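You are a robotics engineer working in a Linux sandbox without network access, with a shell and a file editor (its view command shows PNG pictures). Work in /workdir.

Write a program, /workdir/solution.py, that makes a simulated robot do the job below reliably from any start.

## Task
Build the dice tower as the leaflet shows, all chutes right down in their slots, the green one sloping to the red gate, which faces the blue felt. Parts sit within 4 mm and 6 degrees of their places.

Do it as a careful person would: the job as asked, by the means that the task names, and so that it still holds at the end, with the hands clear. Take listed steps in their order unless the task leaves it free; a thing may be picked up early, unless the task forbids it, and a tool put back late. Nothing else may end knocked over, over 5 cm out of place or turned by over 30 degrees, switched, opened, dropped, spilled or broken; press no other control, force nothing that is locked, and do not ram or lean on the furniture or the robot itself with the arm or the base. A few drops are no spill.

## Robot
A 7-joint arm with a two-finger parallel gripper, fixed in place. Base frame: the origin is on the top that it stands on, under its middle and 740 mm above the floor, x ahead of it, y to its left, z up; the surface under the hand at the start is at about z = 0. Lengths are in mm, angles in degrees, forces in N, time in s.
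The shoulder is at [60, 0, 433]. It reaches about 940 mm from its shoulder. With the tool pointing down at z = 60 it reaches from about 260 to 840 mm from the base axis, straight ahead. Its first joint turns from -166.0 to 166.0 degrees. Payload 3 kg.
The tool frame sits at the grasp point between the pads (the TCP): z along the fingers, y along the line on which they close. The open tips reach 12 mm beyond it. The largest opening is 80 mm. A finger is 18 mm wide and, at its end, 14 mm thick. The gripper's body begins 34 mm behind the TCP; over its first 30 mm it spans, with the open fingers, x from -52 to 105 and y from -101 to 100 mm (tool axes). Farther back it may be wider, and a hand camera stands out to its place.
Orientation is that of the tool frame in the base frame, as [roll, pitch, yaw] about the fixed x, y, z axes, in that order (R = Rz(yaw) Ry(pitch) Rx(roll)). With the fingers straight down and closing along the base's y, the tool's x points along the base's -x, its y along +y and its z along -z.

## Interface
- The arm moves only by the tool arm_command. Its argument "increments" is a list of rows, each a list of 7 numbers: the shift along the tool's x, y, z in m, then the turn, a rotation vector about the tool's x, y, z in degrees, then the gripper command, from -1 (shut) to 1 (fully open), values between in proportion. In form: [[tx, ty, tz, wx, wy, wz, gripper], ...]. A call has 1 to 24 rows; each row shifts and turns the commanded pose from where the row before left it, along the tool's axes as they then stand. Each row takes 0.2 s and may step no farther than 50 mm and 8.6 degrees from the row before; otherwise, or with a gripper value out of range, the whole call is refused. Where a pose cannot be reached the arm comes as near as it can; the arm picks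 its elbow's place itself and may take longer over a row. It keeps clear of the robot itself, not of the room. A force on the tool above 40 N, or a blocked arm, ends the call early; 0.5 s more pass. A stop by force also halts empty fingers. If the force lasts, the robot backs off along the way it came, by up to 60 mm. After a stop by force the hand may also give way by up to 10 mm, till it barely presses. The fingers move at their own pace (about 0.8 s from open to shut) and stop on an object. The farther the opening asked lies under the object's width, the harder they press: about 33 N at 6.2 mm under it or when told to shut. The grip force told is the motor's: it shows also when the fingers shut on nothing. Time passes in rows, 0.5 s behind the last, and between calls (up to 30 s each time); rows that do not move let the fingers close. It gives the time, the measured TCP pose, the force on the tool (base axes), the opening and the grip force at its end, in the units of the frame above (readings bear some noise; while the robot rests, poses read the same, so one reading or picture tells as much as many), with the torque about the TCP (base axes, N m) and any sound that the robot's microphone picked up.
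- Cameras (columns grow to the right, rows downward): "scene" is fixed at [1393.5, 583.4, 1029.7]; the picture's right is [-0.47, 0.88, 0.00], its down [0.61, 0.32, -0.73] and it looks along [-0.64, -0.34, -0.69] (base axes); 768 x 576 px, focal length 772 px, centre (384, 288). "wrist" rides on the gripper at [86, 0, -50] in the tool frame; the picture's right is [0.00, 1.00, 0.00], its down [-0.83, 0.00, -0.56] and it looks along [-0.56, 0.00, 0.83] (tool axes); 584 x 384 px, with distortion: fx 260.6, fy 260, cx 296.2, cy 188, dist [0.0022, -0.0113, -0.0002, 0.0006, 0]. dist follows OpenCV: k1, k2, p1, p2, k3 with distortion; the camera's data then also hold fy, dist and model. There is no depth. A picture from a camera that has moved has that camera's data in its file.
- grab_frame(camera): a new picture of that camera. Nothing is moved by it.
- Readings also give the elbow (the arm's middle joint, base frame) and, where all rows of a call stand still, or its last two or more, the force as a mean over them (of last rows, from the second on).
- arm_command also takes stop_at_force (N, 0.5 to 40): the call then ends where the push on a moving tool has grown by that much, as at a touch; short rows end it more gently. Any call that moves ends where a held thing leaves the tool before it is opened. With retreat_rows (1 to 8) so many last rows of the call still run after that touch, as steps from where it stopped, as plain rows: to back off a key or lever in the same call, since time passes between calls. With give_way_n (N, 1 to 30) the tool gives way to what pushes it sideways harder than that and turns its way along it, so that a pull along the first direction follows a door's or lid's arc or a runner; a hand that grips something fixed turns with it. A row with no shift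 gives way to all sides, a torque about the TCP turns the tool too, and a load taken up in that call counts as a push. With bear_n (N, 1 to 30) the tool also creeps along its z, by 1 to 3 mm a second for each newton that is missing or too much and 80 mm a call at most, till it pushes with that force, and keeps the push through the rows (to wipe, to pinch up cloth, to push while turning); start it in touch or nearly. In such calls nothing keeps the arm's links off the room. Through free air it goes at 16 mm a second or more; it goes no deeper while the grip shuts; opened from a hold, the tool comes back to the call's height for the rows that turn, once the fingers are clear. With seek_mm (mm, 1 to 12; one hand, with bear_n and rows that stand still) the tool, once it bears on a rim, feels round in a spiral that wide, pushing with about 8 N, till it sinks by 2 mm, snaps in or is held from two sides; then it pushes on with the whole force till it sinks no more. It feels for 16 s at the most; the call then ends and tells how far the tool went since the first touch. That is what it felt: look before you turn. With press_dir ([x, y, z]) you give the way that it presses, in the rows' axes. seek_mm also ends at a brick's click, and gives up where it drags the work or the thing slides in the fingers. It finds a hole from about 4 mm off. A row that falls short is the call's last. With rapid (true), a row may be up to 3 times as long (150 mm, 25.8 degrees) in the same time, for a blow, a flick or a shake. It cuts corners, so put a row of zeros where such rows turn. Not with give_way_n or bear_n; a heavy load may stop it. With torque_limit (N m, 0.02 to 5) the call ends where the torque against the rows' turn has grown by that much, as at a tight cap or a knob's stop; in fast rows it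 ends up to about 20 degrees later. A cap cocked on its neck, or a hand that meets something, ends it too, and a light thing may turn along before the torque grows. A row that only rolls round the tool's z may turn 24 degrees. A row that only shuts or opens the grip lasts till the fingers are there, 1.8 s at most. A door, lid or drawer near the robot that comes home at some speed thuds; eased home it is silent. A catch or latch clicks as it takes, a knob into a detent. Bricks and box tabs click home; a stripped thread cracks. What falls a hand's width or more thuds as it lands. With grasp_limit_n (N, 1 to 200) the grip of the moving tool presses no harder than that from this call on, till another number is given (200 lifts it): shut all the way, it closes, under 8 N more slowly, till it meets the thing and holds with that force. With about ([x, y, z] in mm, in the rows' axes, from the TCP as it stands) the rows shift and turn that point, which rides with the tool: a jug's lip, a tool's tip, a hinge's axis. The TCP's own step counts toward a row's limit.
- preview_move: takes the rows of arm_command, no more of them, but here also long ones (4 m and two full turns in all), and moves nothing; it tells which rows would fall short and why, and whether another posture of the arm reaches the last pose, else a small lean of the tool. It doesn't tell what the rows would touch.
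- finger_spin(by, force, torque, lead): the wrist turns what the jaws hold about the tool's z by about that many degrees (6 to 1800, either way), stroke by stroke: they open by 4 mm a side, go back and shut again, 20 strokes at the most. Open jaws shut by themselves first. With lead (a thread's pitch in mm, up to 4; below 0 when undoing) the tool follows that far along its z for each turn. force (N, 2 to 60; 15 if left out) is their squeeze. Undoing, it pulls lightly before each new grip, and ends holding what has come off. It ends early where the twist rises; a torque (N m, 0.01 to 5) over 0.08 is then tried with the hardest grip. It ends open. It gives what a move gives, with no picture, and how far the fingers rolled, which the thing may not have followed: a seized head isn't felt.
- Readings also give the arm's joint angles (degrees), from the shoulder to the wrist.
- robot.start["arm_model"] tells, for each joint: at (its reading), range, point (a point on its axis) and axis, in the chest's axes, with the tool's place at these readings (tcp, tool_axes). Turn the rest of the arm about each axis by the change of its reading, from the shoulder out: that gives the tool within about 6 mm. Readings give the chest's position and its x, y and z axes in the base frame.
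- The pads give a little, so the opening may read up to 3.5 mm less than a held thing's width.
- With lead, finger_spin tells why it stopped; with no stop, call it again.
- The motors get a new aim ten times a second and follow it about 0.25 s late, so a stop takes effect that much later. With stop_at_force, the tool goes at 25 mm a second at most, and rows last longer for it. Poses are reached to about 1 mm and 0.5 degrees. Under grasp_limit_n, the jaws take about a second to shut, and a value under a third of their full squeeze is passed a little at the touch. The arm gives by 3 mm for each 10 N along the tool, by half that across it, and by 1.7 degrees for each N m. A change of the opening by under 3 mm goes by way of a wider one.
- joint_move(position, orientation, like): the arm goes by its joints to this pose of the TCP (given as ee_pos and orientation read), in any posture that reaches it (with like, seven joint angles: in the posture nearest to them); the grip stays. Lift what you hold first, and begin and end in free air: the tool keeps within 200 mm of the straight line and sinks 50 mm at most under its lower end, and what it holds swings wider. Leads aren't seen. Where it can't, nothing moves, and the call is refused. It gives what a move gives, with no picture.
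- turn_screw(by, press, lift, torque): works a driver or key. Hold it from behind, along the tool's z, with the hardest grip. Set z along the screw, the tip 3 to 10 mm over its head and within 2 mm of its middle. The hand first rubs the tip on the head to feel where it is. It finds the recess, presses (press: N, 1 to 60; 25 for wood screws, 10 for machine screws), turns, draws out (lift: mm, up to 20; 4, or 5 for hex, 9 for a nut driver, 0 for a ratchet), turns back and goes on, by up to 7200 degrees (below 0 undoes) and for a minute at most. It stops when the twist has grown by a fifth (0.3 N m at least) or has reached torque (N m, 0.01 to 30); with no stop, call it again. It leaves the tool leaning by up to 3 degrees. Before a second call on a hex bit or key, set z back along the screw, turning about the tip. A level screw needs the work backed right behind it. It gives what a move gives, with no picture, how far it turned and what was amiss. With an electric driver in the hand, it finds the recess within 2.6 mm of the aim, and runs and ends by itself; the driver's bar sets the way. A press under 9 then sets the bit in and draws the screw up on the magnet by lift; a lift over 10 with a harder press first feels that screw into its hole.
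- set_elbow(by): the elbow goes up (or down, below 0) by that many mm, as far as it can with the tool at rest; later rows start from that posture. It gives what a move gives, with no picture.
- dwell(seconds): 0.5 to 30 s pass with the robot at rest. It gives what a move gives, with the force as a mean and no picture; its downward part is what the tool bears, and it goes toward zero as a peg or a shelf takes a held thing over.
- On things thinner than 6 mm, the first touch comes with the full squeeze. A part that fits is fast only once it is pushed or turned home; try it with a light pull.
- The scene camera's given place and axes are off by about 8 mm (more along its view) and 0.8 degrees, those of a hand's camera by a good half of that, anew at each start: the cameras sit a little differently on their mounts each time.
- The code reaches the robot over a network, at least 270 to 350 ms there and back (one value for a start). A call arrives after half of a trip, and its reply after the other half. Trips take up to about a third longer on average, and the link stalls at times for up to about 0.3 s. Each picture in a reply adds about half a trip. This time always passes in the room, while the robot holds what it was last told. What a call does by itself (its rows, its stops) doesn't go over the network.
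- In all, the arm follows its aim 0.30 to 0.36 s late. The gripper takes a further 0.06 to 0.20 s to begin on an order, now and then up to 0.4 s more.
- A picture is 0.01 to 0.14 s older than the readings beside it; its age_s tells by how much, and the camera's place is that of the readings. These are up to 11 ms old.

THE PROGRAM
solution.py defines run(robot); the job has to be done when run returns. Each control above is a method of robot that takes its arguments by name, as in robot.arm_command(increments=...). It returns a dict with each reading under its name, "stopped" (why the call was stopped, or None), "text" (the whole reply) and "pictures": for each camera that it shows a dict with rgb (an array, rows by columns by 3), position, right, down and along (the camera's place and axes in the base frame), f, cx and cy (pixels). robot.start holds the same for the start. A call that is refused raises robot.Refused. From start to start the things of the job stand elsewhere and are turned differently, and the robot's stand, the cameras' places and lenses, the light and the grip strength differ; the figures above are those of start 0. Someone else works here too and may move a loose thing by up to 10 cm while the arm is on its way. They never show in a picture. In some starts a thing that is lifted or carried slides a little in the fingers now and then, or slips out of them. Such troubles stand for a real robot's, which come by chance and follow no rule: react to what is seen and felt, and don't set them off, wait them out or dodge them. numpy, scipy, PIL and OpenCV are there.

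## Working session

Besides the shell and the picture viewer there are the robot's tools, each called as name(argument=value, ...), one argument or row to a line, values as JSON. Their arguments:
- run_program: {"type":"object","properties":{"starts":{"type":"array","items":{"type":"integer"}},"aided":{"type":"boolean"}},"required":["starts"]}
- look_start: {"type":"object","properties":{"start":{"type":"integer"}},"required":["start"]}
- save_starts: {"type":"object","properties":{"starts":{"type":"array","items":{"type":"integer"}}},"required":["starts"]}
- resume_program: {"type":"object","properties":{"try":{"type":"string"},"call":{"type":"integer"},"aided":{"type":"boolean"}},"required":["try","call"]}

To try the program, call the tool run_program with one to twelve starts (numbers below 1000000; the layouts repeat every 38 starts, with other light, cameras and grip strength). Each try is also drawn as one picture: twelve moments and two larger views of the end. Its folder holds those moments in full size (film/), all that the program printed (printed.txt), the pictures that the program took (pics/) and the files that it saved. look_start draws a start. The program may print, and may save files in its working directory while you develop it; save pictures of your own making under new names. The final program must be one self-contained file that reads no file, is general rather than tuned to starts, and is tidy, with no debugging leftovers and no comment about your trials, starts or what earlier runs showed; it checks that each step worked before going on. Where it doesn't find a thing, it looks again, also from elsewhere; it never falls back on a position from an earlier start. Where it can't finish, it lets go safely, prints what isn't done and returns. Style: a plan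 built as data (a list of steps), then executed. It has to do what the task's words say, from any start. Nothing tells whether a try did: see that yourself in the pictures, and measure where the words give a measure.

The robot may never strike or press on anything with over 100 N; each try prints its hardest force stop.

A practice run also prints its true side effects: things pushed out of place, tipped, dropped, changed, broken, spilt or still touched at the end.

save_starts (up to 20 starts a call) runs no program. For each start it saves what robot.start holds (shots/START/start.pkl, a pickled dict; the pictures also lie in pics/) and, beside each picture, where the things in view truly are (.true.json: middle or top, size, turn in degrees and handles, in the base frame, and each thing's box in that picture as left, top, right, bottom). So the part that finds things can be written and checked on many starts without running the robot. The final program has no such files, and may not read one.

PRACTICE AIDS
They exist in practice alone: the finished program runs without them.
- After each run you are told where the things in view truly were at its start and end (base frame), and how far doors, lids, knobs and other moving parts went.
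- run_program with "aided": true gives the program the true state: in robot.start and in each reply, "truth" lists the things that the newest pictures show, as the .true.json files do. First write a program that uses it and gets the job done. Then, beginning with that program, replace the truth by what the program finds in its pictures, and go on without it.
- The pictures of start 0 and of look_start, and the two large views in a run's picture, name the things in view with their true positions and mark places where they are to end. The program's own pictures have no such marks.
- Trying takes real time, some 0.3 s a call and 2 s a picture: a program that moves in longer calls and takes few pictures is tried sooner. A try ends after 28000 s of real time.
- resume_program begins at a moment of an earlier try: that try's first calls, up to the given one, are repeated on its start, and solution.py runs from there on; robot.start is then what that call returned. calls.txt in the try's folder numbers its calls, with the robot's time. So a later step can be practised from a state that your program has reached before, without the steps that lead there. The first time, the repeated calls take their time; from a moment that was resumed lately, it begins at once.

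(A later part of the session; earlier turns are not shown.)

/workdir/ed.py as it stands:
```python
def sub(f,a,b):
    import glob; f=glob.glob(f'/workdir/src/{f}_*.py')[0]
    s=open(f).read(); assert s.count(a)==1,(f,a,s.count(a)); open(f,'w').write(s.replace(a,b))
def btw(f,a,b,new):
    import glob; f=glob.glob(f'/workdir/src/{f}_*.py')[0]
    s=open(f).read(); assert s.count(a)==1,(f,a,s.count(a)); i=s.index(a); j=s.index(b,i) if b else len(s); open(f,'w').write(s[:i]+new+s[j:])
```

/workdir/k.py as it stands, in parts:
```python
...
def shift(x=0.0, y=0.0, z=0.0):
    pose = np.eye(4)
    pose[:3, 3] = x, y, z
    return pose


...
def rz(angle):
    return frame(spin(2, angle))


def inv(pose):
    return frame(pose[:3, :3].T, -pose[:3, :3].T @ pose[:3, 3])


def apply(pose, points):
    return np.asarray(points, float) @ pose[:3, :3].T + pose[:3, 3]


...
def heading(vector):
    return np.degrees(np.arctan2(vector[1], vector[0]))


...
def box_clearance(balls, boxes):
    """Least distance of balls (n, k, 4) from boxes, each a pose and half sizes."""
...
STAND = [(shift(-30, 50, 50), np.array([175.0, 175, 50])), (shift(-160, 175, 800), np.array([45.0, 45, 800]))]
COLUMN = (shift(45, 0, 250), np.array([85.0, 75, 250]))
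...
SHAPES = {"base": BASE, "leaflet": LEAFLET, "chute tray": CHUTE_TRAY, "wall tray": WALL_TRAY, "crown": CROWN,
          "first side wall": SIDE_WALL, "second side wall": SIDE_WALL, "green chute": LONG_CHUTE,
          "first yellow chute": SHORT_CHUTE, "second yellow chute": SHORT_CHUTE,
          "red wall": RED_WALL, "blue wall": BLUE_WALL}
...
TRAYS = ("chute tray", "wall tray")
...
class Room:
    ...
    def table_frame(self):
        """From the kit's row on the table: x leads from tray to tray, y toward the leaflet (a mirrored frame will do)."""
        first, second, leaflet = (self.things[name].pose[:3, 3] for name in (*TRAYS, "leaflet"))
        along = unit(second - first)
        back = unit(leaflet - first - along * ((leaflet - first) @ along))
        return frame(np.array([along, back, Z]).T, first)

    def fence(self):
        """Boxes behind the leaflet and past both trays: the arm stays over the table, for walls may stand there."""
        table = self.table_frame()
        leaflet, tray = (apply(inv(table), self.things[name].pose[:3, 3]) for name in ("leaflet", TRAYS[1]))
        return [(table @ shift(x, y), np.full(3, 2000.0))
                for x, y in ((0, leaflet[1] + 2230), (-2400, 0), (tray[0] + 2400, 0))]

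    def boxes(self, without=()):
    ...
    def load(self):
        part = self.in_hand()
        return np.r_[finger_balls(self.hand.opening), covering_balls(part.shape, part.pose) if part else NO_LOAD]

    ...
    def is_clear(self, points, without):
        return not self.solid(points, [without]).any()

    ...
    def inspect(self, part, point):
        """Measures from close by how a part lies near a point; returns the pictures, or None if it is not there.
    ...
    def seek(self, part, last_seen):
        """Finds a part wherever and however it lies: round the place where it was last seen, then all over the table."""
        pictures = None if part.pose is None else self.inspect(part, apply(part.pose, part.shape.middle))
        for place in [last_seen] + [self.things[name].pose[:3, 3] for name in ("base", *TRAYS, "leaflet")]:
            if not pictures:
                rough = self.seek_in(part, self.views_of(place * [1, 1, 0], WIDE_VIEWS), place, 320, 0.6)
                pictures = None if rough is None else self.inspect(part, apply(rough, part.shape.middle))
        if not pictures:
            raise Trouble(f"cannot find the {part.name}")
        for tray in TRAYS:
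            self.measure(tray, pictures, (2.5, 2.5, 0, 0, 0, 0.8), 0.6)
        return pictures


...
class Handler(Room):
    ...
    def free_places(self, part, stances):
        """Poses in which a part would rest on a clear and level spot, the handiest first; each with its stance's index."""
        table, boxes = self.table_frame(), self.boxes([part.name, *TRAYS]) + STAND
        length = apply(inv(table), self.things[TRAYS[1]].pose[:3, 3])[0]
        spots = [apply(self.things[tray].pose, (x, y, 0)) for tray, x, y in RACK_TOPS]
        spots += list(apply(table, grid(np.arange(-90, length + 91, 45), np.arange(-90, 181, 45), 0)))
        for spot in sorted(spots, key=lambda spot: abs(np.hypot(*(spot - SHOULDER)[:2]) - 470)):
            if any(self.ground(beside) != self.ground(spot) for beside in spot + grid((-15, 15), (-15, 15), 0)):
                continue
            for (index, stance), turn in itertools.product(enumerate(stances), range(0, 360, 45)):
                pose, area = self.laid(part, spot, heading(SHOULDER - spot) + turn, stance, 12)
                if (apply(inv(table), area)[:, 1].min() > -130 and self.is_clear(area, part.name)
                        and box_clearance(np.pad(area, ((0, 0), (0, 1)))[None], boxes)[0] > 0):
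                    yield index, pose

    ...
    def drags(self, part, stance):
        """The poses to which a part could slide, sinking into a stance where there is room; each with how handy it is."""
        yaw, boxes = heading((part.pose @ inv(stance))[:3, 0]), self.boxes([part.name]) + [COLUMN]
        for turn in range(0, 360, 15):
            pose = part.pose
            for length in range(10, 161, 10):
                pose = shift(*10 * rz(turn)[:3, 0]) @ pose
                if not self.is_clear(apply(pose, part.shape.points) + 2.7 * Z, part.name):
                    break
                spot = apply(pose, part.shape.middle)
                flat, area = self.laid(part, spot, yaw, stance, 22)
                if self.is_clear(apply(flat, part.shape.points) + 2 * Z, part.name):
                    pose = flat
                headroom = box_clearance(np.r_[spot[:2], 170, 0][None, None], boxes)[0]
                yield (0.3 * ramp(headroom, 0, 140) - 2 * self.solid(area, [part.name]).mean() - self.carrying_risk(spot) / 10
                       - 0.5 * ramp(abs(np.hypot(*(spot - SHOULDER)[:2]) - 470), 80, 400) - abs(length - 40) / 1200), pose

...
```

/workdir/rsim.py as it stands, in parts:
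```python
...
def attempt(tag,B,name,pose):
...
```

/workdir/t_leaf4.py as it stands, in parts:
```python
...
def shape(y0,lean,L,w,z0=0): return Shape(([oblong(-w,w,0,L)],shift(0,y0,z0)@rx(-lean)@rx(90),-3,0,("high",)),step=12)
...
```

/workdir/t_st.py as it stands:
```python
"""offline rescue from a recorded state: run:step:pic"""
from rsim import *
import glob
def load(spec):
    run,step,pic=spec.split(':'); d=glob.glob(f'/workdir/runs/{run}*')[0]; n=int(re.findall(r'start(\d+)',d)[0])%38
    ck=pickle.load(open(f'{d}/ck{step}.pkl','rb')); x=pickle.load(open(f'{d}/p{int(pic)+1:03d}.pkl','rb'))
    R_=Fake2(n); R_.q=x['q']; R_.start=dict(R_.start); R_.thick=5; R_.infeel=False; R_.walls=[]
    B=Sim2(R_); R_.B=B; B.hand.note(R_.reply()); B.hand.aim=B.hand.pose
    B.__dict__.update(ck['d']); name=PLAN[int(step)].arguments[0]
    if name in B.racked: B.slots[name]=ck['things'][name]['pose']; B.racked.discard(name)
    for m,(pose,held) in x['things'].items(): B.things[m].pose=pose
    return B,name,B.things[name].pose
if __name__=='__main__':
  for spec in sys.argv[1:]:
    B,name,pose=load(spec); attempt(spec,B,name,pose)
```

```bash
cd /workdir; tail -30 runs/042_start144/calls.txt | cut -c1-260; cat tab.py | head -40; cat rsim.py
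```

```text
451 840.9 s joint_move
452 842.1 s dwell
453 842.4 s grab_frame
454 846.7 s joint_move
455 848.8 s joint_move
456 851.0 s joint_move
457 852.9 s joint_move
458 854.6 s joint_move
459 856.1 s joint_move
460 857.6 s arm_command
461 858.9 s dwell
462 860.5 s arm_command
463 861.8 s dwell
464 863.1 s dwell
465 864.3 s arm_command
466 865.6 s dwell
467 866.9 s dwell
468 868.1 s arm_command
469 869.4 s dwell
470 870.7 s dwell
471 871.9 s arm_command
472 873.2 s dwell
473 874.5 s dwell
474 875.7 s arm_command
475 877.0 s dwell
476 878.3 s dwell
477 879.5 s arm_command
478 880.8 s dwell
479 882.0 s dwell
480 883.2 s arm_command
import pickle,cv2,numpy as np
from k import *
from t_spot import truth
out={}
for s in range(38):
    d=pickle.load(open(f'shots/{s}/start.pkl','rb'))
    P=Picture(d['pictures']['scene'],np.eye(4),np.array(d['joint angles']),80,False)
    T=truth(s)
    if T['leaflet'] is None: T['leaflet']=SIGNS['leaflet'].spot([P],(400,0),900)[0]
    row=(T['wall tray']-T['chute tray'])[:3,3]; a=round(heading(row)/45)*45
    F=rz(a); c=apply(inv(F),(T['wall tray']+T['chute tray'])[:3,3]/2)
    us=np.arange(-900,900,4.); vs=np.arange(-500,900,4.)
    U,V=np.meshgrid(us+c[0],vs+c[1],indexing='ij')
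    at=P.index(P.project(apply(F,np.stack([U,V,0*U],-1))))
    w=P.colours()[COLOURS.index('wood')][at]; f=P.free[at]
    def edge(prof,n,xs,lo,hi,sign):
        g=np.nan_to_num(np.convolve(prof,np.r_[np.ones(4),-np.ones(4)]/4,'same')*sign); m=(xs>lo)&(xs<hi)
        i=np.argmax(np.where(m,g,-9)); return xs[i] if g[i]>.25 else np.nan
    with np.errstate(all='ignore'):
        m=np.abs(us)<550; pv=(w*f)[m].sum(0)/np.where(f[m].sum(0)>15,f[m].sum(0),np.nan)
        m=(vs>-100)&(vs<500); pu=(w*f)[:,m].sum(1)/np.where(f[:,m].sum(1)>15,f[:,m].sum(1),np.nan)
    e=[edge(pu,0,us,-800,-450,1)+c[0],edge(pu,0,us,450,800,-1)+c[0],edge(pv,0,vs,-330,-120,1)+c[1],edge(pv,0,vs,500,800,-1)+c[1]]
    L=apply(inv(F),T['leaflet'][:3,3]); ch=apply(inv(F),T['chute tray'][:3,3]); wa=apply(inv(F),T['wall tray'][:3,3])
    print('%2d a %4d err %5.1f'%(s,a,wrap(heading(row)-a)),'u %5.0f %5.0f v %5.0f %5.0f'%tuple(e),'size %5.0f %5.0f'%(e[1]-e[0],e[3]-e[2]),'leaf->front %4.0f'%(L[1]-e[2]),'row->front %4.0f'%(c[1]-e[2]),'ch->end %4.0f'%(ch[0]-e[0]), 'leaf',L[:2].round(),'yaw %.0f'%wrap(heading(T['leaflet'][:3,0])-a))
    out[s]=dict(T,a=a,e=e)
pickle.dump(out,open('layouts.pkl','wb'))
"""offline rescue: rsim.py real|flat indices"""
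import sim,k
from sim import *
from dset import drops
import re
class Fake2(Fake):
    def arm_command(s,increments,**kw):
        p=tool_pose(s.q); part=s.B.in_hand()
        for r in increments:
            p=p@twist(np.r_[np.array(r[:3])*1000,r[3:6]]); s.q=track([s.q],p,20)[0][0]; s.w=max((r[6]+1)*40,s.thick); s.chk(s.q[None])
            if part and kw.get('stop_at_force') and (p[:3,:3]@r[:3])[2]<0:
                pts=apply(p@part.pose,part.shape.points)
                if pts[:,2].min()<s.B.ground(pts.mean(0))-.3 and not s.infeel: return dict(s.reply(),stopped='force')
        return s.reply()
class Sim2(Sim):
    def seek(s,part,last):
        part.pose=s.true if part.pose is None else part.pose
        c=apply(part.pose,part.shape.middle); n=0
        for t,e,d in CLOSE_VIEWS:
            with contextlib.suppress(OutOfReach): s.look(c,outward(c,*t),e,d); n+=1
        if n<2: raise Trouble('views')
        return []
    def take(s,part,grip,*a):
        s.hand.robot.thick=grip.width; s.hand.robot.infeel=False; return super().take(part,grip,*a)
    def drag(s,part):
        s.hand.robot.thick=0; f=s.hand.feel; s.hand.feel=lambda *a,**kw: (s.hand.move(up(20)@a[0]),True)[1]
        try: super().drag(part)
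        finally: del s.hand.feel
    def feel_in(s,*a):
        s.hand.robot.infeel=True; super().feel_in(*a); s.hand.robot.infeel=False
ORDER=list(FITTINGS)
def prepare(n,name):
    R_=Fake2(n); B=setup(n,Sim2,R_); R_.B=B; R_.thick=5; R_.infeel=False
    B.hand.hop(np.r_[heading(B.tower[:3,3]-SHOULDER),RAISED])
    B.make_room(CHUTES)
    for o in ORDER[:ORDER.index(name)+1]:
        if o in B.racked: B.racked.remove(o); B.slots[o]=B.things[o].pose
        if o!=name: B.things[o].pose=B.tower@FITTINGS[o].seats[0]; B.built.append(o)
    B.things[name].pose=None
    return B
def attempt(tag,B,name,pose):
    t0=time.time(); B.true=pose; B.astray[name]=pose[:3,3]; notes.clear(); c=apply(pose,SHAPES[name].middle)
    for _ in range(2):
        try: B.install(name); out='ok'; break
        except Trouble as e:
            out='!! '+str(e)
            if 'stood up' not in out: break
    txt=' '.join(((f'G(w{a[3]:.0f} {a[4]:.2f})' if a[3] else '-') if a[0]=='grip' else f'DRAG{np.linalg.norm(a[2][:2]):.0f}/{a[3]}' if a[0]=='drag' else 'TOWER' if a[1] else 'RACK' if a[2] else 'UPRIGHT' if a[4][2]>.9 else 'LYING') for a in notes)
    print(tag,name[:13],c.round(),'r%.0f'%np.hypot(*c[:2]),'z:',pose[2,:3].round(2).tolist(),out,txt,'%.0fs'%(time.time()-t0),flush=True)
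k.trace=lambda *a: notes.append(a) if a[0] in('grip','put down','drag') else None
if __name__=='__main__':
  if sys.argv[1]=='real':
    D=drops(); F=pickle.load(open('fallen.pkl','rb'))
    for i in map(int,sys.argv[2:]):
        if i not in F: continue
        r=D[i]; n=int(re.findall(r'start(\d+)',r['d'])[0])%38; B=prepare(n,r['name']); pose=F[i]
        if not B.is_clear(apply(pose,SHAPES[r['name']].points)+1.5*Z,r['name']): print(i,'collides'); continue
        attempt(f'{i} L{n}',B,r['name'],pose)
  else:
    for i in map(int,sys.argv[2:]):
        rng=np.random.default_rng(i); n=i%38; name=ORDER[i%8]; B=prepare(n,name); sh=SHAPES[name]
        a=(B.slots.get(name) if name!='crown' else L[n]['crown'])[:3,3]; b=B.tower[:3,3]
        for _ in range(999):
            spot=(a+(b-a)*rng.uniform()+rng.normal(0,60,3))*[1,1,0]
            st=rng.choice(lying(sh)+([DOWN,np.eye(4)] if sh is CROWN else []))
            half=np.abs(st[:3,:3])@sh.half
            pose=shift(*spot[:2],B.ground(spot)+half[2])@rz(rng.uniform(0,360))@st@shift(*-sh.middle)
            P=apply(pose,sh.points)
            if B.is_clear(P+.7*Z,name) and box_clearance(np.pad(P,((0,0),(0,1)))[None],STAND)[0]>0 and apply(inv(B.table_frame()),P)[:,1].min()>-170: break
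        attempt(f'{i} L{n}',B,name,pose)
```

```bash
cd /workdir; cat > /tmp/p.py <<'E'
from ed import sub,btw
sub('i','''        yaw, boxes = heading((part.pose @ inv(stance))[:3, 0]), self.boxes([part.name]) + [COLUMN]
        for turn in range(0, 360, 15):
            pose = part.pose
            for length in range(10, 161, 10):
                pose = shift(*10 * rz(turn)[:3, 0]) @ pose
                if not self.is_clear(apply(pose, part.shape.points) + 2.7 * Z, part.name):
                    break
                spot = apply(pose, part.shape.middle)
''','''        yaw, boxes = heading((part.pose @ inv(stance))[:3, 0]), self.boxes([part.name]) + [COLUMN]
        inland = min(self.inland(apply(part.pose, part.shape.middle)), 15)
        for turn in range(0, 360, 15):
            pose = part.pose
            for length in range(10, 161, 10):
                pose = shift(*10 * rz(turn)[:3, 0]) @ pose
                spot = apply(pose, part.shape.middle)
                if self.inland(spot) < inland - 3 or not self.is_clear(apply(pose, part.shape.points) + 2.7 * Z, part.name):
                    break
''')
sub('i','''                if (apply(inv(table), area)[:, 1].min() > -130 and self.is_clear(area, part.name)''','''                if (self.inland(area).min() > 0 and self.is_clear(area, part.name)''')
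sub('g','''    def fence(self):''','''    def inland(self, points):
        """How far points are inside the front and the ends of the kit's row; beyond those the table may end."""
        table = inv(self.table_frame())
        x, y, _ = apply(table, points).T
        return np.min([y + 130, x + 220, apply(table, self.things[TRAYS[1]].pose[:3, 3])[0] + 220 - x], 0)

    def fence(self):''')
sub('g','''                pictures = None if rough is None else self.inspect(part, apply(rough, part.shape.middle))
''','''                if rough is not None and box_clearance(np.r_[apply(rough, part.shape.middle), 0][None, None], STAND)[0] > 0:
                    pictures = self.inspect(part, apply(rough, part.shape.middle))
''')
E
PYTHONPATH=. python3 /tmp/p.py; python3 dev.py; cp final_v13.py solution.py; python3 - <<'E'
import pickle,numpy as np
from k import *
L=pickle.load(open('layouts.pkl','rb'))
r=[]
for s,T in L.items():
    F=inv(rz(T['a'])); ch=apply(F,T['chute tray'][:3,3]); wa=apply(F,T['wall tray'][:3,3]); e=T['e']
    r.append((ch[0]-e[0],e[1]-wa[0],min(ch[1],wa[1])-e[2]))
r=np.array(r); print(np.nanmin(r,0),np.nanmedian(r,0),np.nanmax(r,0)); print(np.sort(r[:,2]).round())
E
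nproc; (python3 t_st.py 042_start144:3:27 & python3 t_st.py 042_start144:3:17 & python3 rsim.py flat 0 1 2 & python3 sim.py 0 12 19 & wait)
```

```text
[146.1509821  266.21547456 136.19653658] [323.99967385 313.30892955 193.44941743] [361.72472712 340.50235188 229.98858219]
[136. 145. 149. 156. 162. 166. 167. 170. 171. 174. 183. 186. 187. 188.
 188. 189. 191. 193. 193. 194. 196. 197. 199. 199. 199. 200. 201. 201.
 204. 204. 204. 205. 206. 212. 219. 225. 230.  nan]
2
0 L0 first side wa [432. 128.   2.] r450 z: [-0.0, -1.0, 0.0] ok G(w56 0.23) RACK G(w5 0.23) 6s
042_start144:3:27 first side wa [652. 552.   2.] r855 z: [-0.0, 1.0, 0.0] ok DRAG70/20 - G(w56 0.20) RACK G(w5 0.45) 15s
1 L1 second side w [531. 232.  30.] r579 z: [-0.0, 1.0, 0.0] ok - G(w56 0.28) RACK G(w5 0.44) 8s
 0 wall  73 over -108 jr  3 near   92  604  |(9) |(2) |5  480 z271 j145 |3  652 z347 j276 |2  616 z234 j148 |2  266 z190 j100 |3  482 z269 j117 |3  713 z274 j131 |1  133 z232 j 76 |2  402 z268 j 88 18s [0.0, [0.0, 0.0, 26.0], 0.86, 0.86]
2 L2 green chute [392.  17.  22.] r392 z: [-0.0, 1.0, 0.0] ok - G(w74 0.29) UPRIGHT G(w5 0.42) 10s
12 wall 117 over -101 jr  8 near  169  766  |(8) |(1) |3  500 z277 j142 |3  526 z281 j142 |3  794 z298 j115 |2  284 z190 j 48 |3  503 z264 j102 |5  566 z286 j124 |1  198 z242 j 43 |3  449 z267 j 76 16s [0.0, [0.0, 0.0, -40.0], 0.91, 0.91]
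19 wall  60 over   13 jr  7 near  710 1961  |(10) |(1) |4  424 z254 j 87 |4  714 z379 j135 |4  570 z246 j153 |2  413 z257 j 67 |2  586 z273 j136 |2  225 z254 j 57 |4  820 z283 j 91 |2  374 z268 j 85 20s [0.0, [0.0, 0.0, -26.0], 1.0, 1.0]Traceback (most recent call last):
  File "/workdir/t_st.py", line 15, in <module>
    B,name,pose=load(spec); attempt(spec,B,name,pose)
                            ~~~~~~~^^^^^^^^^^^^^^^^^^
  File "/workdir/rsim.py", line 42, in attempt
    t0=time.time(); B.true=pose; B.astray[name]=pose[:3,3]; notes.clear(); c=apply(pose,SHAPES[name].middle)
                                                ~~~~^^^^^^
TypeError: 'NoneType' object is not subscriptable
```

```bash
cd /workdir; sed -n 140,182p runs/042_start144/trace.txt | grep -v hop | cut -c1-150; cat > t_144.py <<'E'
from t_st import *
B,name,pose=load('042_start144:3:24'); print(apply(pose,SHAPES[name].middle))
B,name,p2=load('042_start144:3:21'); print(apply(p2,SHAPES[name].middle))
B,name,pose=load('042_start144:3:24')
print(B.inland(apply(pose,SHAPES[name].middle)), B.inland(np.array([652,552,2.])))
attempt('x',B,name,pose); print([a for a in notes if a[0]=='drag'])
E
python3 t_144.py
```

```text
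[105] pic 25 wrist
[109] pic 26 wrist
[112] pic 27 wrist
[112] seek first side wall 0.98 [757.97 447.03  20.91]
[112]   fit 52 first side wall  pics [25 26 27] q 0.79 n 788 [ 0.6  -0.16 -0.12  0.24  0.03  0.2 ] [0.11 0.11 0.09 0.11 0.11 0.15]
[112]   fit 53 first side wall  pics [25 26 27] q 0.79 n 788 [ 0. -0.  0. -0.  0.  0.] [0.11 0.11 0.09 0.11 0.11 0.15]
[112]   fit 54 first side wall  pics [25 26 27] q 0.79 n 788 [ 0.   -0.    0.01  0.01  0.01  0.  ] [0.11 0.11 0.09 0.11 0.11 0.15]
[112]   fit 55 first side wall  pics [25 26 27] q 0.79 n 788 [-0.11 -2.89  0.14 -0.69 -0.95  0.99] [0.11 0.11 0.09 0.11 0.11 0.15]
[112]   fit 56 first side wall  pics [25 26 27] q 0.79 n 788 [-0.   -0.    0.01  0.    0.    0.  ] [0.11 0.11 0.09 0.11 0.11 0.15]
[112]   fit 57 first side wall  pics [25 26 27] q 0.79 n 788 [ 0.   -0.    0.01  0.01  0.01  0.  ] [0.11 0.11 0.09 0.11 0.11 0.15]
[112]   fit 58 first side wall  pics [25 26 27] q 0.48 n 800 [ 0.04  3.01 -1.11 -0.31  0.61 -0.92] [0.14 0.13 0.13 0.14 0.14 0.18]
[112]   fit 59 first side wall  pics [25 26 27] q 0.48 n 800 [-0.01 -0.01  0.03 -0.02  0.03  0.  ] [0.14 0.13 0.13 0.14 0.14 0.18]
[112]   fit 60 first side wall  pics [25 26 27] q 0.48 n 800 [ 0.04  0.03 -0.03  0.02 -0.02 -0.  ] [0.13 0.13 0.13 0.14 0.14 0.17]
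[112]   fit 61 first side wall  pics [25 26 27] q 0.50 n 786 [ 0.   -2.99 -1.2   0.24 -0.52 -0.93] [0.13 0.13 0.13 0.14 0.15 0.17]
[112]   fit 62 first side wall  pics [25 26 27] q 0.50 n 786 [-0.01 -0.01 -0.02 -0.01  0.01 -0.01] [0.13 0.13 0.13 0.14 0.15 0.17]
[112]   fit 63 first side wall  pics [25 26 27] q 0.50 n 786 [-0.   -0.    0.01  0.    0.   -0.  ] [0.13 0.13 0.13 0.14 0.14 0.17]
[112]   fit 64 first side wall  pics [25 26 27] q 0.56 n 786 [0.17 2.8  0.54 0.56 0.83 0.92] [0.13 0.13 0.13 0.13 0.13 0.17]
[112]   fit 65 first side wall  pics [25 26 27] q 0.56 n 787 [ 0.   -0.01 -0.05  0.02  0.01  0.  ] [0.13 0.13 0.13 0.13 0.13 0.17]
[112]   fit 66 first side wall  pics [25 26 27] q 0.56 n 787 [ 0.01 -0.01 -0.    0.    0.01 -0.  ] [0.12 0.12 0.13 0.13 0.13 0.16]
[112] inspect 0.79 [758.09 446.31  18.1 ] [-0.09  0.98  0.17]
[112]   fit 67 chute tray  pics [25 26 27] q 0.78 n 484 [-0.23 -0.   -0.   -0.    0.   -0.01] [0.07 0.09 0.   0.   0.   0.05]
[112]   fit 68 wall tray  pics [25 26 27] q 0.00 n 0 [0. 0. 0. 0. 0. 0.] [2.5 2.5 0.  0.  0.  0.8]
[112] drag [758.09 446.31  18.1 ] [-106.07  106.07  -15.75] 38 0 0.33
[112] drag [758.09 446.31  18.1 ] [-106.07  106.07  -15.75] 20 0.60 0.79
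[117] STOP arm_command stopped in row 3: the force on the tool changed by as much a [1.30 0.50 0.70] [-0.01 -0.01 0.03]
[119] SOUND heard thud, thud
[120] TROUBLE Trouble('the first side wall cannot be stood up')
[120] NOTE recover True
[121] ==== step 3 stand the first side wall t 277.70 cpu 42.06
[124] pic 28 wrist
[127] pic 29 wrist
[130] pic 30 wrist
[130] seek first side wall 0.62 [519.63 702.07  49.79]
[130]   fit 69 first side wall  pics [28 29 30] q 0.12 n 804 [ 2.28  4.08  5.16  1.59 -4.75 -0.03] [0.21 0.34 0.22 0.37 0.23 0.55]
[130]   fit 70 first side wall  pics [28 29 30] q 0.12 n 806 [-0.03  0.06  0.06  0.2   0.08 -0.06] [0.21 0.34 0.22 0.37 0.23 0.54]
[758. 446.  18.]
[762. 447.  25.]
5.569869795476393 -99.33186973343061
x first side wa [758. 446.  18.] r879 z: [-0.09, 0.98, 0.17] !! the first side wall cannot be stood up DRAG10/38 DRAG10/38 DRAG10/38 DRAG10/38 DRAG10/38 DRAG10/38 18s
[('drag', array([758., 446.,  18.]), array([10.,  3.,  0.]), 38, 0, np.float64(0.552107572885837)), ('drag', array([767., 448.,  18.]), array([-10.,  -3.,   0.]), 38, 0, np.float64(0.5321867006298393)), ('drag', array([758., 446.,  18.]), array([10.,  3.,  0.]), 38, 0, np.float64(0.552107572885837)), ('drag', array([767., 448.,  18.]), array([-10.,  -3.,   0.]), 38, 0, np.float64(0.5321867006298393)), ('drag', array([758., 446.,  18.]), array([10.,  3.,  0.]), 38, 0, np.float64(0.552107572885837)), ('drag', array([767., 448.,  18.]), array([-10.,  -3.,   0.]), 38, 0, np.float64(0.5321867006298393))]
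```

```bash
cd /workdir; python3 final.py; cp solution.py final_v14.py; cp -r src src_v14; grep -n -i "trace\|pickle\|open(\|truth\|debug\|trial\|start [0-9]" solution.py; python3 -c "import solution"; diff final_v13.py final_v14.py
```

```text
2250 lines; longest 131
919:        trial = Thing(thing.name, thing.shape, pose, thing.held)
920:        quality = [fit(pictures, trial, others, doubt, pivot).quality for doubt in doubts][-1]
921:        results.append((trial.pose, quality))
1155a1156,1161
>     def inland(self, points):
>         """How far points are inside the front and the ends of the kit's row; beyond those the table may end."""
>         table = inv(self.table_frame())
>         x, y, _ = apply(table, points).T
>         return np.min([y + 130, x + 220, apply(table, self.things[TRAYS[1]].pose[:3, 3])[0] + 220 - x], 0)
> 
1417c1423,1424
<                 pictures = None if rough is None else self.inspect(part, apply(rough, part.shape.middle))
---
>                 if rough is not None and box_clearance(np.r_[apply(rough, part.shape.middle), 0][None, None], STAND)[0] > 0:
>                     pictures = self.inspect(part, apply(rough, part.shape.middle))
1780c1787
<                 if (apply(inv(table), area)[:, 1].min() > -130 and self.is_clear(area, part.name)
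---
>                 if (self.inland(area).min() > 0 and self.is_clear(area, part.name)
1855a1863
>         inland = min(self.inland(apply(part.pose, part.shape.middle)), 15)
1860,1861d1867
<                 if not self.is_clear(apply(pose, part.shape.points) + 2.7 * Z, part.name):
<                     break
1862a1869,1870
>                 if self.inland(spot) < inland - 3 or not self.is_clear(apply(pose, part.shape.points) + 2.7 * Z, part.name):
>                     break
```

run_program(
  starts=[336,337,338,339,340,341,342,343,344,345,346,347],
)

```text
start 336: the program ran to its end; ended at 574 s after 297 calls; force stops 0; side effects: none; picture: runs/043_start336/film.png
truly, at the start (base frame, mm): tower base middle [566.0, 137.0, 14.0], turned -52.0 degrees; long chute middle [344.0, -1.0, 42.0], turned 40.0 degrees; short chute middle [389.0, -55.0, 29.0], turned 40.0 degrees; short chute middle [434.0, -109.0, 29.0], turned 40.0 degrees; slotted side wall middle [349.0, -179.0, 95.0], turned 40.0 degrees; slotted side wall middle [304.0, -125.0, 95.0], turned -140.0 degrees; blue end wall middle [717.0, 322.0, 95.0], turned 58.0 degrees; red gate wall middle [776.0, 285.0, 95.0], turned 58.0 degrees; tower crown middle [780.0, 436.0, 23.0], turned 147.0 degrees; dice tower leaflet middle [318.0, 367.0, 133.0], turned 42.0 degrees; tower wall tray middle [751.0, 366.0, 13.0], turned 58.0 degrees
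truly, at the end (base frame, mm): tower base middle [566.0, 137.0, 14.0], turned -52.0 degrees; long chute middle [531.0, 181.0, 58.0], turned 38.0 degrees; short chute middle [539.0, 172.0, 114.0], turned 38.0 degrees; short chute middle [526.0, 189.0, 155.0], turned -142.0 degrees; slotted side wall middle [557.0, 200.0, 96.0], turned -52.0 degrees; slotted side wall middle [508.0, 162.0, 96.0], turned -52.0 degrees; blue end wall middle [513.0, 205.0, 96.0], turned 38.0 degrees; red gate wall middle [552.0, 156.0, 96.0], turned 38.0 degrees; tower crown middle [533.0, 181.0, 188.0], turned -142.0 degrees; dice tower leaflet middle [318.0, 367.0, 133.0], turned 42.0 degrees; tower chute tray middle [350.0, -93.0, 13.0], turned 40.0 degrees; tower wall tray middle [751.0, 366.0, 13.0], turned 58.0 degrees
The dice tower is built.

start 337: the program ran to its end; ended at 695 s after 331 calls; force stops 0; side effects: none; picture: runs/043_start337/film.png
truly, at the start (base frame, mm): tower base middle [467.0, 178.0, 14.0], turned -149.0 degrees; long chute middle [315.0, 39.0, 42.0], turned 43.0 degrees; short chute middle [363.0, -12.0, 29.0], turned 43.0 degrees; short chute middle [410.0, -63.0, 29.0], turned 43.0 degrees; slotted side wall middle [330.0, -138.0, 95.0], turned 43.0 degrees; slotted side wall middle [282.0, -87.0, 95.0], turned -137.0 degrees; blue end wall middle [752.0, 368.0, 95.0], turned 36.0 degrees; red gate wall middle [792.0, 311.0, 95.0], turned 36.0 degrees; tower crown middle [766.0, 463.0, 23.0], turned -41.0 degrees; dice tower leaflet middle [372.0, 410.0, 133.0], turned 45.0 degrees; tower chute tray middle [326.0, -53.0, 13.0], turned 43.0 degrees
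truly, at the end (base frame, mm): tower base middle [468.0, 178.0, 14.0], turned -124.0 degrees; long chute middle [500.0, 224.0, 58.0], turned -34.0 degrees; short chute middle [492.0, 216.0, 114.0], turned -34.0 degrees; short chute middle [504.0, 233.0, 155.0], turned 146.0 degrees; slotted side wall middle [524.0, 206.0, 96.0], turned -124.0 degrees; slotted side wall middle [473.0, 241.0, 96.0], turned -124.0 degrees; blue end wall middle [750.0, 369.0, 95.0], turned 36.0 degrees; red gate wall middle [481.0, 198.0, 96.0], turned -34.0 degrees; tower crown middle [766.0, 463.0, 23.0], turned -41.0 degrees; tower wall tray middle [799.0, 396.0, 13.0], turned 36.0 degrees; dice tower leaflet middle [372.0, 410.0, 133.0], turned 45.0 degrees
Trying to stand the blue wall: the arm was stopped (stopped in row 7: the held thing left the tool; the commanded pose is now the measured one).
Trying to stand the blue wall: there is nowhere to put the blue wall.
Trying to stand the blue wall: there is nowhere to put the blue wall.
Trying to stand the blue wall: there is nowhere to put the blue wall.
Trying to stand the blue wall: there is nowhere to put the blue wall.
Trying to stand the blue wall: there is nowhere to put the blue wall.
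Trying to stand the blue wall: there is nowhere to put the blue wall.
Not done: stand the blue wall, put on the crown.

start 338: the program ran to its end; ended at 592 s after 292 calls; force stops 0; side effects: none; picture: runs/043_start338/film.png
truly, at the start (base frame, mm): tower base middle [466.0, 388.0, 14.0], turned 147.0 degrees; long chute middle [756.0, 232.0, 42.0], turned -164.0 degrees; short chute middle [738.0, 299.0, 29.0], turned -164.0 degrees; short chute middle [719.0, 367.0, 29.0], turned -164.0 degrees; slotted side wall middle [825.0, 397.0, 95.0], turned -164.0 degrees; slotted side wall middle [844.0, 329.0, 95.0], turned 16.0 degrees; blue end wall middle [227.0, 339.0, 95.0], turned -170.0 degrees; red gate wall middle [215.0, 408.0, 95.0], turned -170.0 degrees; tower crown middle [109.0, 344.0, 23.0], turned -158.0 degrees; dice tower leaflet middle [498.0, 10.0, 133.0], turned -169.0 degrees
truly, at the end (base frame, mm): tower base middle [466.0, 388.0, 14.0], turned 147.0 degrees; long chute middle [513.0, 357.0, 58.0], turned -123.0 degrees; short chute middle [503.0, 364.0, 114.0], turned -123.0 degrees; short chute middle [521.0, 352.0, 155.0], turned -123.0 degrees; slotted side wall middle [496.0, 332.0, 96.0], turned 147.0 degrees; blue end wall middle [538.0, 341.0, 96.0], turned -123.0 degrees; red gate wall middle [487.0, 375.0, 96.0], turned -123.0 degrees; tower crown middle [513.0, 357.0, 188.0], turned 147.0 degrees; tower chute tray middle [790.0, 318.0, 13.0], turned -164.0 degrees; dice tower leaflet middle [498.0, 10.0, 133.0], turned -169.0 degrees; tower wall tray middle [172.0, 335.0, 13.0], turned -170.0 degrees
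The dice tower is built.

start 339: the program ran to its end; ended at 615 s after 294 calls; force stops 0; side effects: none; picture: runs/043_start339/film.png
truly, at the start (base frame, mm): tower base middle [279.0, 421.0, 14.0], turned 90.0 degrees; long chute middle [263.0, 165.0, 42.0], turned 101.0 degrees; short chute middle [332.0, 178.0, 29.0], turned 101.0 degrees; short chute middle [401.0, 191.0, 29.0], turned 101.0 degrees; slotted side wall middle [421.0, 83.0, 95.0], turned 101.0 degrees; slotted side wall middle [353.0, 70.0, 95.0], turned -79.0 degrees; blue end wall middle [346.0, 704.0, 95.0], turned 99.0 degrees; red gate wall middle [415.0, 715.0, 95.0], turned 99.0 degrees; tower crown middle [330.0, 793.0, 23.0], turned -86.0 degrees; dice tower leaflet middle [12.0, 458.0, 133.0], turned 95.0 degrees; tower wall tray middle [342.0, 759.0, 13.0], turned 99.0 degrees
truly, at the end (base frame, mm): tower base middle [279.0, 421.0, 14.0], turned 90.0 degrees; short chute middle [279.0, 355.0, 155.0], turned 0.0 degrees; slotted side wall middle [248.0, 366.0, 96.0], turned 90.0 degrees; slotted side wall middle [310.0, 366.0, 96.0], turned 90.0 degrees; blue end wall middle [279.0, 335.0, 96.0], turned 0.0 degrees; red gate wall middle [279.0, 397.0, 96.0], turned -179.0 degrees; tower crown middle [279.0, 367.0, 188.0], turned 0.0 degrees; tower chute tray middle [347.0, 125.0, 13.0], turned 101.0 degrees; dice tower leaflet middle [12.0, 458.0, 133.0], turned 95.0 degrees
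The dice tower is built.

start 340: the program ran to its end; ended at 631 s after 319 calls; force stops 0; side effects: none; picture: runs/043_start340/film.png
truly, at the start (base frame, mm): tower base middle [517.0, 200.0, 14.0], turned -139.0 degrees; long chute middle [322.0, 7.0, 42.0], turned 30.0 degrees; short chute middle [357.0, -54.0, 29.0], turned 30.0 degrees; short chute middle [392.0, -114.0, 29.0], turned 30.0 degrees; slotted side wall middle [261.0, -109.0, 95.0], turned -150.0 degrees; blue end wall middle [713.0, 327.0, 95.0], turned 40.0 degrees; red gate wall middle [758.0, 273.0, 95.0], turned 40.0 degrees; tower crown middle [759.0, 428.0, 23.0], turned 14.0 degrees; tower chute tray middle [311.0, -86.0, 13.0], turned 30.0 degrees
truly, at the end (base frame, mm): tower base middle [493.0, 171.0, 14.0], turned -127.0 degrees; long chute middle [526.0, 216.0, 58.0], turned 143.0 degrees; short chute middle [519.0, 207.0, 114.0], turned -37.0 degrees; short chute middle [532.0, 223.0, 155.0], turned 143.0 degrees; slotted side wall middle [550.0, 196.0, 96.0], turned -127.0 degrees; slotted side wall middle [501.0, 233.0, 96.0], turned -127.0 degrees; blue end wall middle [544.0, 239.0, 96.0], turned -37.0 degrees; red gate wall middle [507.0, 190.0, 96.0], turned -37.0 degrees; tower crown middle [526.0, 215.0, 188.0], turned 53.0 degrees; dice tower leaflet middle [321.0, 353.0, 133.0], turned 40.0 degrees; tower wall tray middle [759.0, 358.0, 13.0], turned 40.0 degrees
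The dice tower is built.

start 341: the program ran to its end; ended at 616 s after 298 calls; force stops 0; side effects: none; picture: runs/043_start341/film.png
truly, at the start (base frame, mm): tower base middle [545.0, 116.0, 14.0], turned 79.0 degrees; long chute middle [334.0, -15.0, 42.0], turned 45.0 degrees; short chute middle [383.0, -65.0, 29.0], turned 45.0 degrees; short chute middle [432.0, -115.0, 29.0], turned 45.0 degrees; slotted side wall middle [354.0, -192.0, 95.0], turned 45.0 degrees; slotted side wall middle [305.0, -142.0, 95.0], turned -135.0 degrees; blue end wall middle [716.0, 338.0, 95.0], turned 47.0 degrees; red gate wall middle [767.0, 291.0, 95.0], turned 47.0 degrees; tower crown middle [785.0, 422.0, 23.0], turned 41.0 degrees; dice tower leaflet middle [310.0, 335.0, 133.0], turned 49.0 degrees; tower chute tray middle [348.0, -107.0, 13.0], turned 45.0 degrees
truly, at the end (base frame, mm): tower base middle [545.0, 116.0, 14.0], turned 79.0 degrees; short chute middle [537.0, 72.0, 114.0], turned -11.0 degrees; short chute middle [532.0, 51.0, 155.0], turned -11.0 degrees; slotted side wall middle [504.0, 68.0, 96.0], turned 79.0 degrees; slotted side wall middle [564.0, 56.0, 96.0], turned 79.0 degrees; blue end wall middle [528.0, 32.0, 96.0], turned -11.0 degrees; red gate wall middle [540.0, 92.0, 96.0], turned -11.0 degrees; tower crown middle [534.0, 62.0, 188.0], turned 169.0 degrees; tower chute tray middle [347.0, -107.0, 13.0], turned 45.0 degrees; dice tower leaflet middle [310.0, 335.0, 133.0], turned 49.0 degrees
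The dice tower is built.

start 342: the program ran to its end; ended at 636 s after 313 calls; force stops 0; side effects: none; picture: runs/043_start342/film.png
truly, at the start (base frame, mm): tower base middle [548.0, 135.0, 14.0], turned -145.0 degrees; long chute middle [311.0, 9.0, 42.0], turned 43.0 degrees; short chute middle [359.0, -43.0, 29.0], turned 43.0 degrees; short chute middle [406.0, -94.0, 29.0], turned 43.0 degrees; slotted side wall middle [326.0, -169.0, 95.0], turned 43.0 degrees; slotted side wall middle [278.0, -117.0, 95.0], turned -137.0 degrees; blue end wall middle [725.0, 281.0, 95.0], turned 52.0 degrees; red gate wall middle [779.0, 238.0, 95.0], turned 52.0 degrees; tower crown middle [843.0, 325.0, 23.0], turned 73.0 degrees; tower chute tray middle [322.0, -84.0, 13.0], turned 43.0 degrees
truly, at the end (base frame, mm): tower base middle [546.0, 134.0, 14.0], turned -119.0 degrees; long chute middle [574.0, 183.0, 58.0], turned -29.0 degrees; short chute middle [569.0, 173.0, 114.0], turned 151.0 degrees; short chute middle [578.0, 192.0, 155.0], turned 151.0 degrees; slotted side wall middle [600.0, 167.0, 96.0], turned -119.0 degrees; slotted side wall middle [546.0, 197.0, 96.0], turned -119.0 degrees; blue end wall middle [588.0, 209.0, 96.0], turned -29.0 degrees; red gate wall middle [558.0, 156.0, 96.0], turned -29.0 degrees; tower crown middle [574.0, 183.0, 188.0], turned -29.0 degrees; dice tower leaflet middle [306.0, 338.0, 133.0], turned 55.0 degrees; tower wall tray middle [763.0, 321.0, 13.0], turned 52.0 degrees; tower chute tray middle [322.0, -83.0, 13.0], turned 43.0 degrees
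The dice tower is built.

start 343: the program ran to its end; ended at 1378 s after 544 calls; force stops 0; side effects: none; picture: runs/043_start343/film.png
truly, at the start (base frame, mm): tower base middle [442.0, 276.0, 14.0], turned 122.0 degrees; long chute middle [744.0, 234.0, 42.0], turned -161.0 degrees; short chute middle [721.0, 301.0, 29.0], turned -161.0 degrees; short chute middle [698.0, 367.0, 29.0], turned -161.0 degrees; slotted side wall middle [802.0, 403.0, 95.0], turned -161.0 degrees; slotted side wall middle [825.0, 337.0, 95.0], turned 19.0 degrees; blue end wall middle [210.0, 357.0, 95.0], turned -176.0 degrees; red gate wall middle [206.0, 427.0, 95.0], turned -176.0 degrees; tower crown middle [88.0, 369.0, 23.0], turned 121.0 degrees; dice tower leaflet middle [491.0, 15.0, 133.0], turned -178.0 degrees
truly, at the end (base frame, mm): tower base middle [442.0, 275.0, 14.0], turned 135.0 degrees; short chute middle [489.0, 230.0, 155.0], turned -135.0 degrees; slotted side wall middle [459.0, 215.0, 96.0], turned 135.0 degrees; blue end wall middle [502.0, 215.0, 96.0], turned 45.0 degrees; red gate wall middle [459.0, 258.0, 96.0], turned -135.0 degrees; tower crown middle [482.0, 236.0, 188.0], turned 45.0 degrees; dice tower leaflet middle [491.0, 15.0, 133.0], turned -178.0 degrees; tower chute tray middle [772.0, 321.0, 13.0], turned -161.0 degrees; tower wall tray middle [155.0, 358.0, 13.0], turned -177.0 degrees
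Trying to stand the second side wall: the second side wall does not go in.
Trying to stand the second side wall: the second side wall is gone from its place.
The dice tower is built.

start 344: the program ran to its end; ended at 603 s after 307 calls; force stops 0; side effects: none; picture: runs/043_start344/film.png
truly, at the start (base frame, mm): tower base middle [530.0, 179.0, 14.0], turned 31.0 degrees; long chute middle [396.0, 9.0, 42.0], turned 43.0 degrees; short chute middle [443.0, -42.0, 29.0], turned 43.0 degrees; short chute middle [491.0, -94.0, 29.0], turned 43.0 degrees; slotted side wall middle [410.0, -168.0, 95.0], turned 43.0 degrees; slotted side wall middle [362.0, -117.0, 95.0], turned -137.0 degrees; blue end wall middle [806.0, 325.0, 95.0], turned 63.0 degrees; red gate wall middle [868.0, 292.0, 95.0], turned 63.0 degrees; tower crown middle [671.0, 74.0, 15.0], turned 20.0 degrees; tower chute tray middle [406.0, -83.0, 13.0], turned 43.0 degrees
truly, at the end (base frame, mm): tower base middle [531.0, 181.0, 14.0], turned 57.0 degrees; long chute middle [500.0, 134.0, 58.0], turned -33.0 degrees; short chute middle [506.0, 144.0, 114.0], turned 147.0 degrees; short chute middle [495.0, 125.0, 155.0], turned -33.0 degrees; slotted side wall middle [475.0, 151.0, 96.0], turned 57.0 degrees; slotted side wall middle [527.0, 118.0, 96.0], turned 57.0 degrees; blue end wall middle [485.0, 108.0, 96.0], turned 147.0 degrees; red gate wall middle [518.0, 160.0, 96.0], turned 147.0 degrees; tower crown middle [501.0, 135.0, 188.0], turned 57.0 degrees; dice tower leaflet middle [365.0, 363.0, 133.0], turned 46.0 degrees; tower chute tray middle [406.0, -83.0, 13.0], turned 43.0 degrees
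The dice tower is built.

start 345: the program ran to its end; ended at 619 s after 308 calls; force stops 0; side effects: none; picture: runs/043_start345/film.png
truly, at the start (base frame, mm): tower base middle [381.0, -416.0, 14.0], turned 180.0 degrees; long chute middle [128.0, -307.0, 42.0], turned 0.0 degrees; short chute middle [129.0, -377.0, 29.0], turned 0.0 degrees; short chute middle [129.0, -447.0, 29.0], turned 0.0 degrees; slotted side wall middle [19.0, -448.0, 95.0], turned 0.0 degrees; slotted side wall middle [19.0, -378.0, 95.0], turned -180.0 degrees; blue end wall middle [632.0, -415.0, 95.0], turned 11.0 degrees; red gate wall middle [645.0, -484.0, 95.0], turned 11.0 degrees; tower crown middle [743.0, -380.0, 23.0], turned -79.0 degrees; tower chute tray middle [74.0, -382.0, 13.0], turned 0.0 degrees
truly, at the end (base frame, mm): tower base middle [381.0, -395.0, 14.0], turned -167.0 degrees; long chute middle [436.0, -381.0, 58.0], turned 103.0 degrees; short chute middle [424.0, -384.0, 114.0], turned -77.0 degrees; short chute middle [445.0, -379.0, 155.0], turned 103.0 degrees; slotted side wall middle [442.0, -412.0, 96.0], turned -167.0 degrees; blue end wall middle [465.0, -375.0, 96.0], turned -77.0 degrees; red gate wall middle [405.0, -389.0, 96.0], turned -77.0 degrees; tower crown middle [435.0, -382.0, 188.0], turned -77.0 degrees; dice tower leaflet middle [399.0, -57.0, 133.0], turned 19.0 degrees; tower wall tray middle [687.0, -410.0, 13.0], turned 11.0 degrees; tower chute tray middle [74.0, -381.0, 13.0], turned 1.0 degrees
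The dice tower is built.

start 346: the program ran to its end; ended at 830 s after 406 calls; force stops 0; side effects: none; picture: runs/043_start346/film.png
truly, at the start (base frame, mm): tower base middle [510.0, 169.0, 14.0], turned -13.0 degrees; long chute middle [346.0, 33.0, 42.0], turned 34.0 degrees; short chute middle [385.0, -25.0, 29.0], turned 34.0 degrees; short chute middle [424.0, -84.0, 29.0], turned 34.0 degrees; slotted side wall middle [332.0, -145.0, 95.0], turned 34.0 degrees; slotted side wall middle [293.0, -87.0, 95.0], turned -146.0 degrees; blue end wall middle [717.0, 329.0, 95.0], turned 53.0 degrees; red gate wall middle [773.0, 287.0, 95.0], turned 53.0 degrees; tower crown middle [785.0, 400.0, 23.0], turned -53.0 degrees; dice tower leaflet middle [321.0, 383.0, 133.0], turned 42.0 degrees
truly, at the end (base frame, mm): tower base middle [510.0, 169.0, 14.0], turned -13.0 degrees; long chute middle [455.0, 182.0, 58.0], turned 77.0 degrees; short chute middle [467.0, 179.0, 114.0], turned 77.0 degrees; short chute middle [446.0, 185.0, 155.0], turned 77.0 degrees; slotted side wall middle [464.0, 212.0, 96.0], turned -13.0 degrees; blue end wall middle [427.0, 189.0, 96.0], turned 76.0 degrees; red gate wall middle [486.0, 175.0, 96.0], turned 77.0 degrees; tower crown middle [457.0, 182.0, 188.0], turned 76.0 degrees; dice tower leaflet middle [321.0, 383.0, 133.0], turned 42.0 degrees; tower chute tray middle [342.0, -60.0, 13.0], turned 34.0 degrees
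Trying to slide in the green chute: the arm was stopped (the held thing left the tool; the commanded pose is now the measured one).
The dice tower is built.

start 347: the program ran to its end; ended at 616 s after 308 calls; force stops 0; side effects: none; picture: runs/043_start347/film.png
truly, at the start (base frame, mm): tower base middle [514.0, 76.0, 14.0], turned -67.0 degrees; long chute middle [256.0, -45.0, 42.0], turned 55.0 degrees; short chute middle [371.0, -125.0, 29.0], turned 55.0 degrees; slotted side wall middle [308.0, -215.0, 95.0], turned 55.0 degrees; slotted side wall middle [250.0, -175.0, 95.0], turned -125.0 degrees; blue end wall middle [682.0, 332.0, 95.0], turned 22.0 degrees; red gate wall middle [708.0, 267.0, 95.0], turned 22.0 degrees; tower crown middle [662.0, 391.0, 23.0], turned -147.0 degrees; tower chute tray middle [286.0, -133.0, 13.0], turned 55.0 degrees
truly, at the end (base frame, mm): tower base middle [514.0, 76.0, 14.0], turned -67.0 degrees; long chute middle [492.0, 127.0, 58.0], turned 23.0 degrees; short chute middle [496.0, 116.0, 114.0], turned 23.0 degrees; short chute middle [488.0, 136.0, 155.0], turned -157.0 degrees; slotted side wall middle [521.0, 138.0, 96.0], turned -67.0 degrees; slotted side wall middle [464.0, 114.0, 96.0], turned -67.0 degrees; blue end wall middle [480.0, 155.0, 96.0], turned 23.0 degrees; red gate wall middle [504.0, 98.0, 96.0], turned 23.0 degrees; tower crown middle [492.0, 126.0, 188.0], turned -157.0 degrees; dice tower leaflet middle [306.0, 343.0, 133.0], turned 42.0 degrees; tower wall tray middle [735.0, 348.0, 13.0], turned 22.0 degrees; tower chute tray middle [285.0, -132.0, 13.0], turned 55.0 degrees
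The dice tower is built.
```

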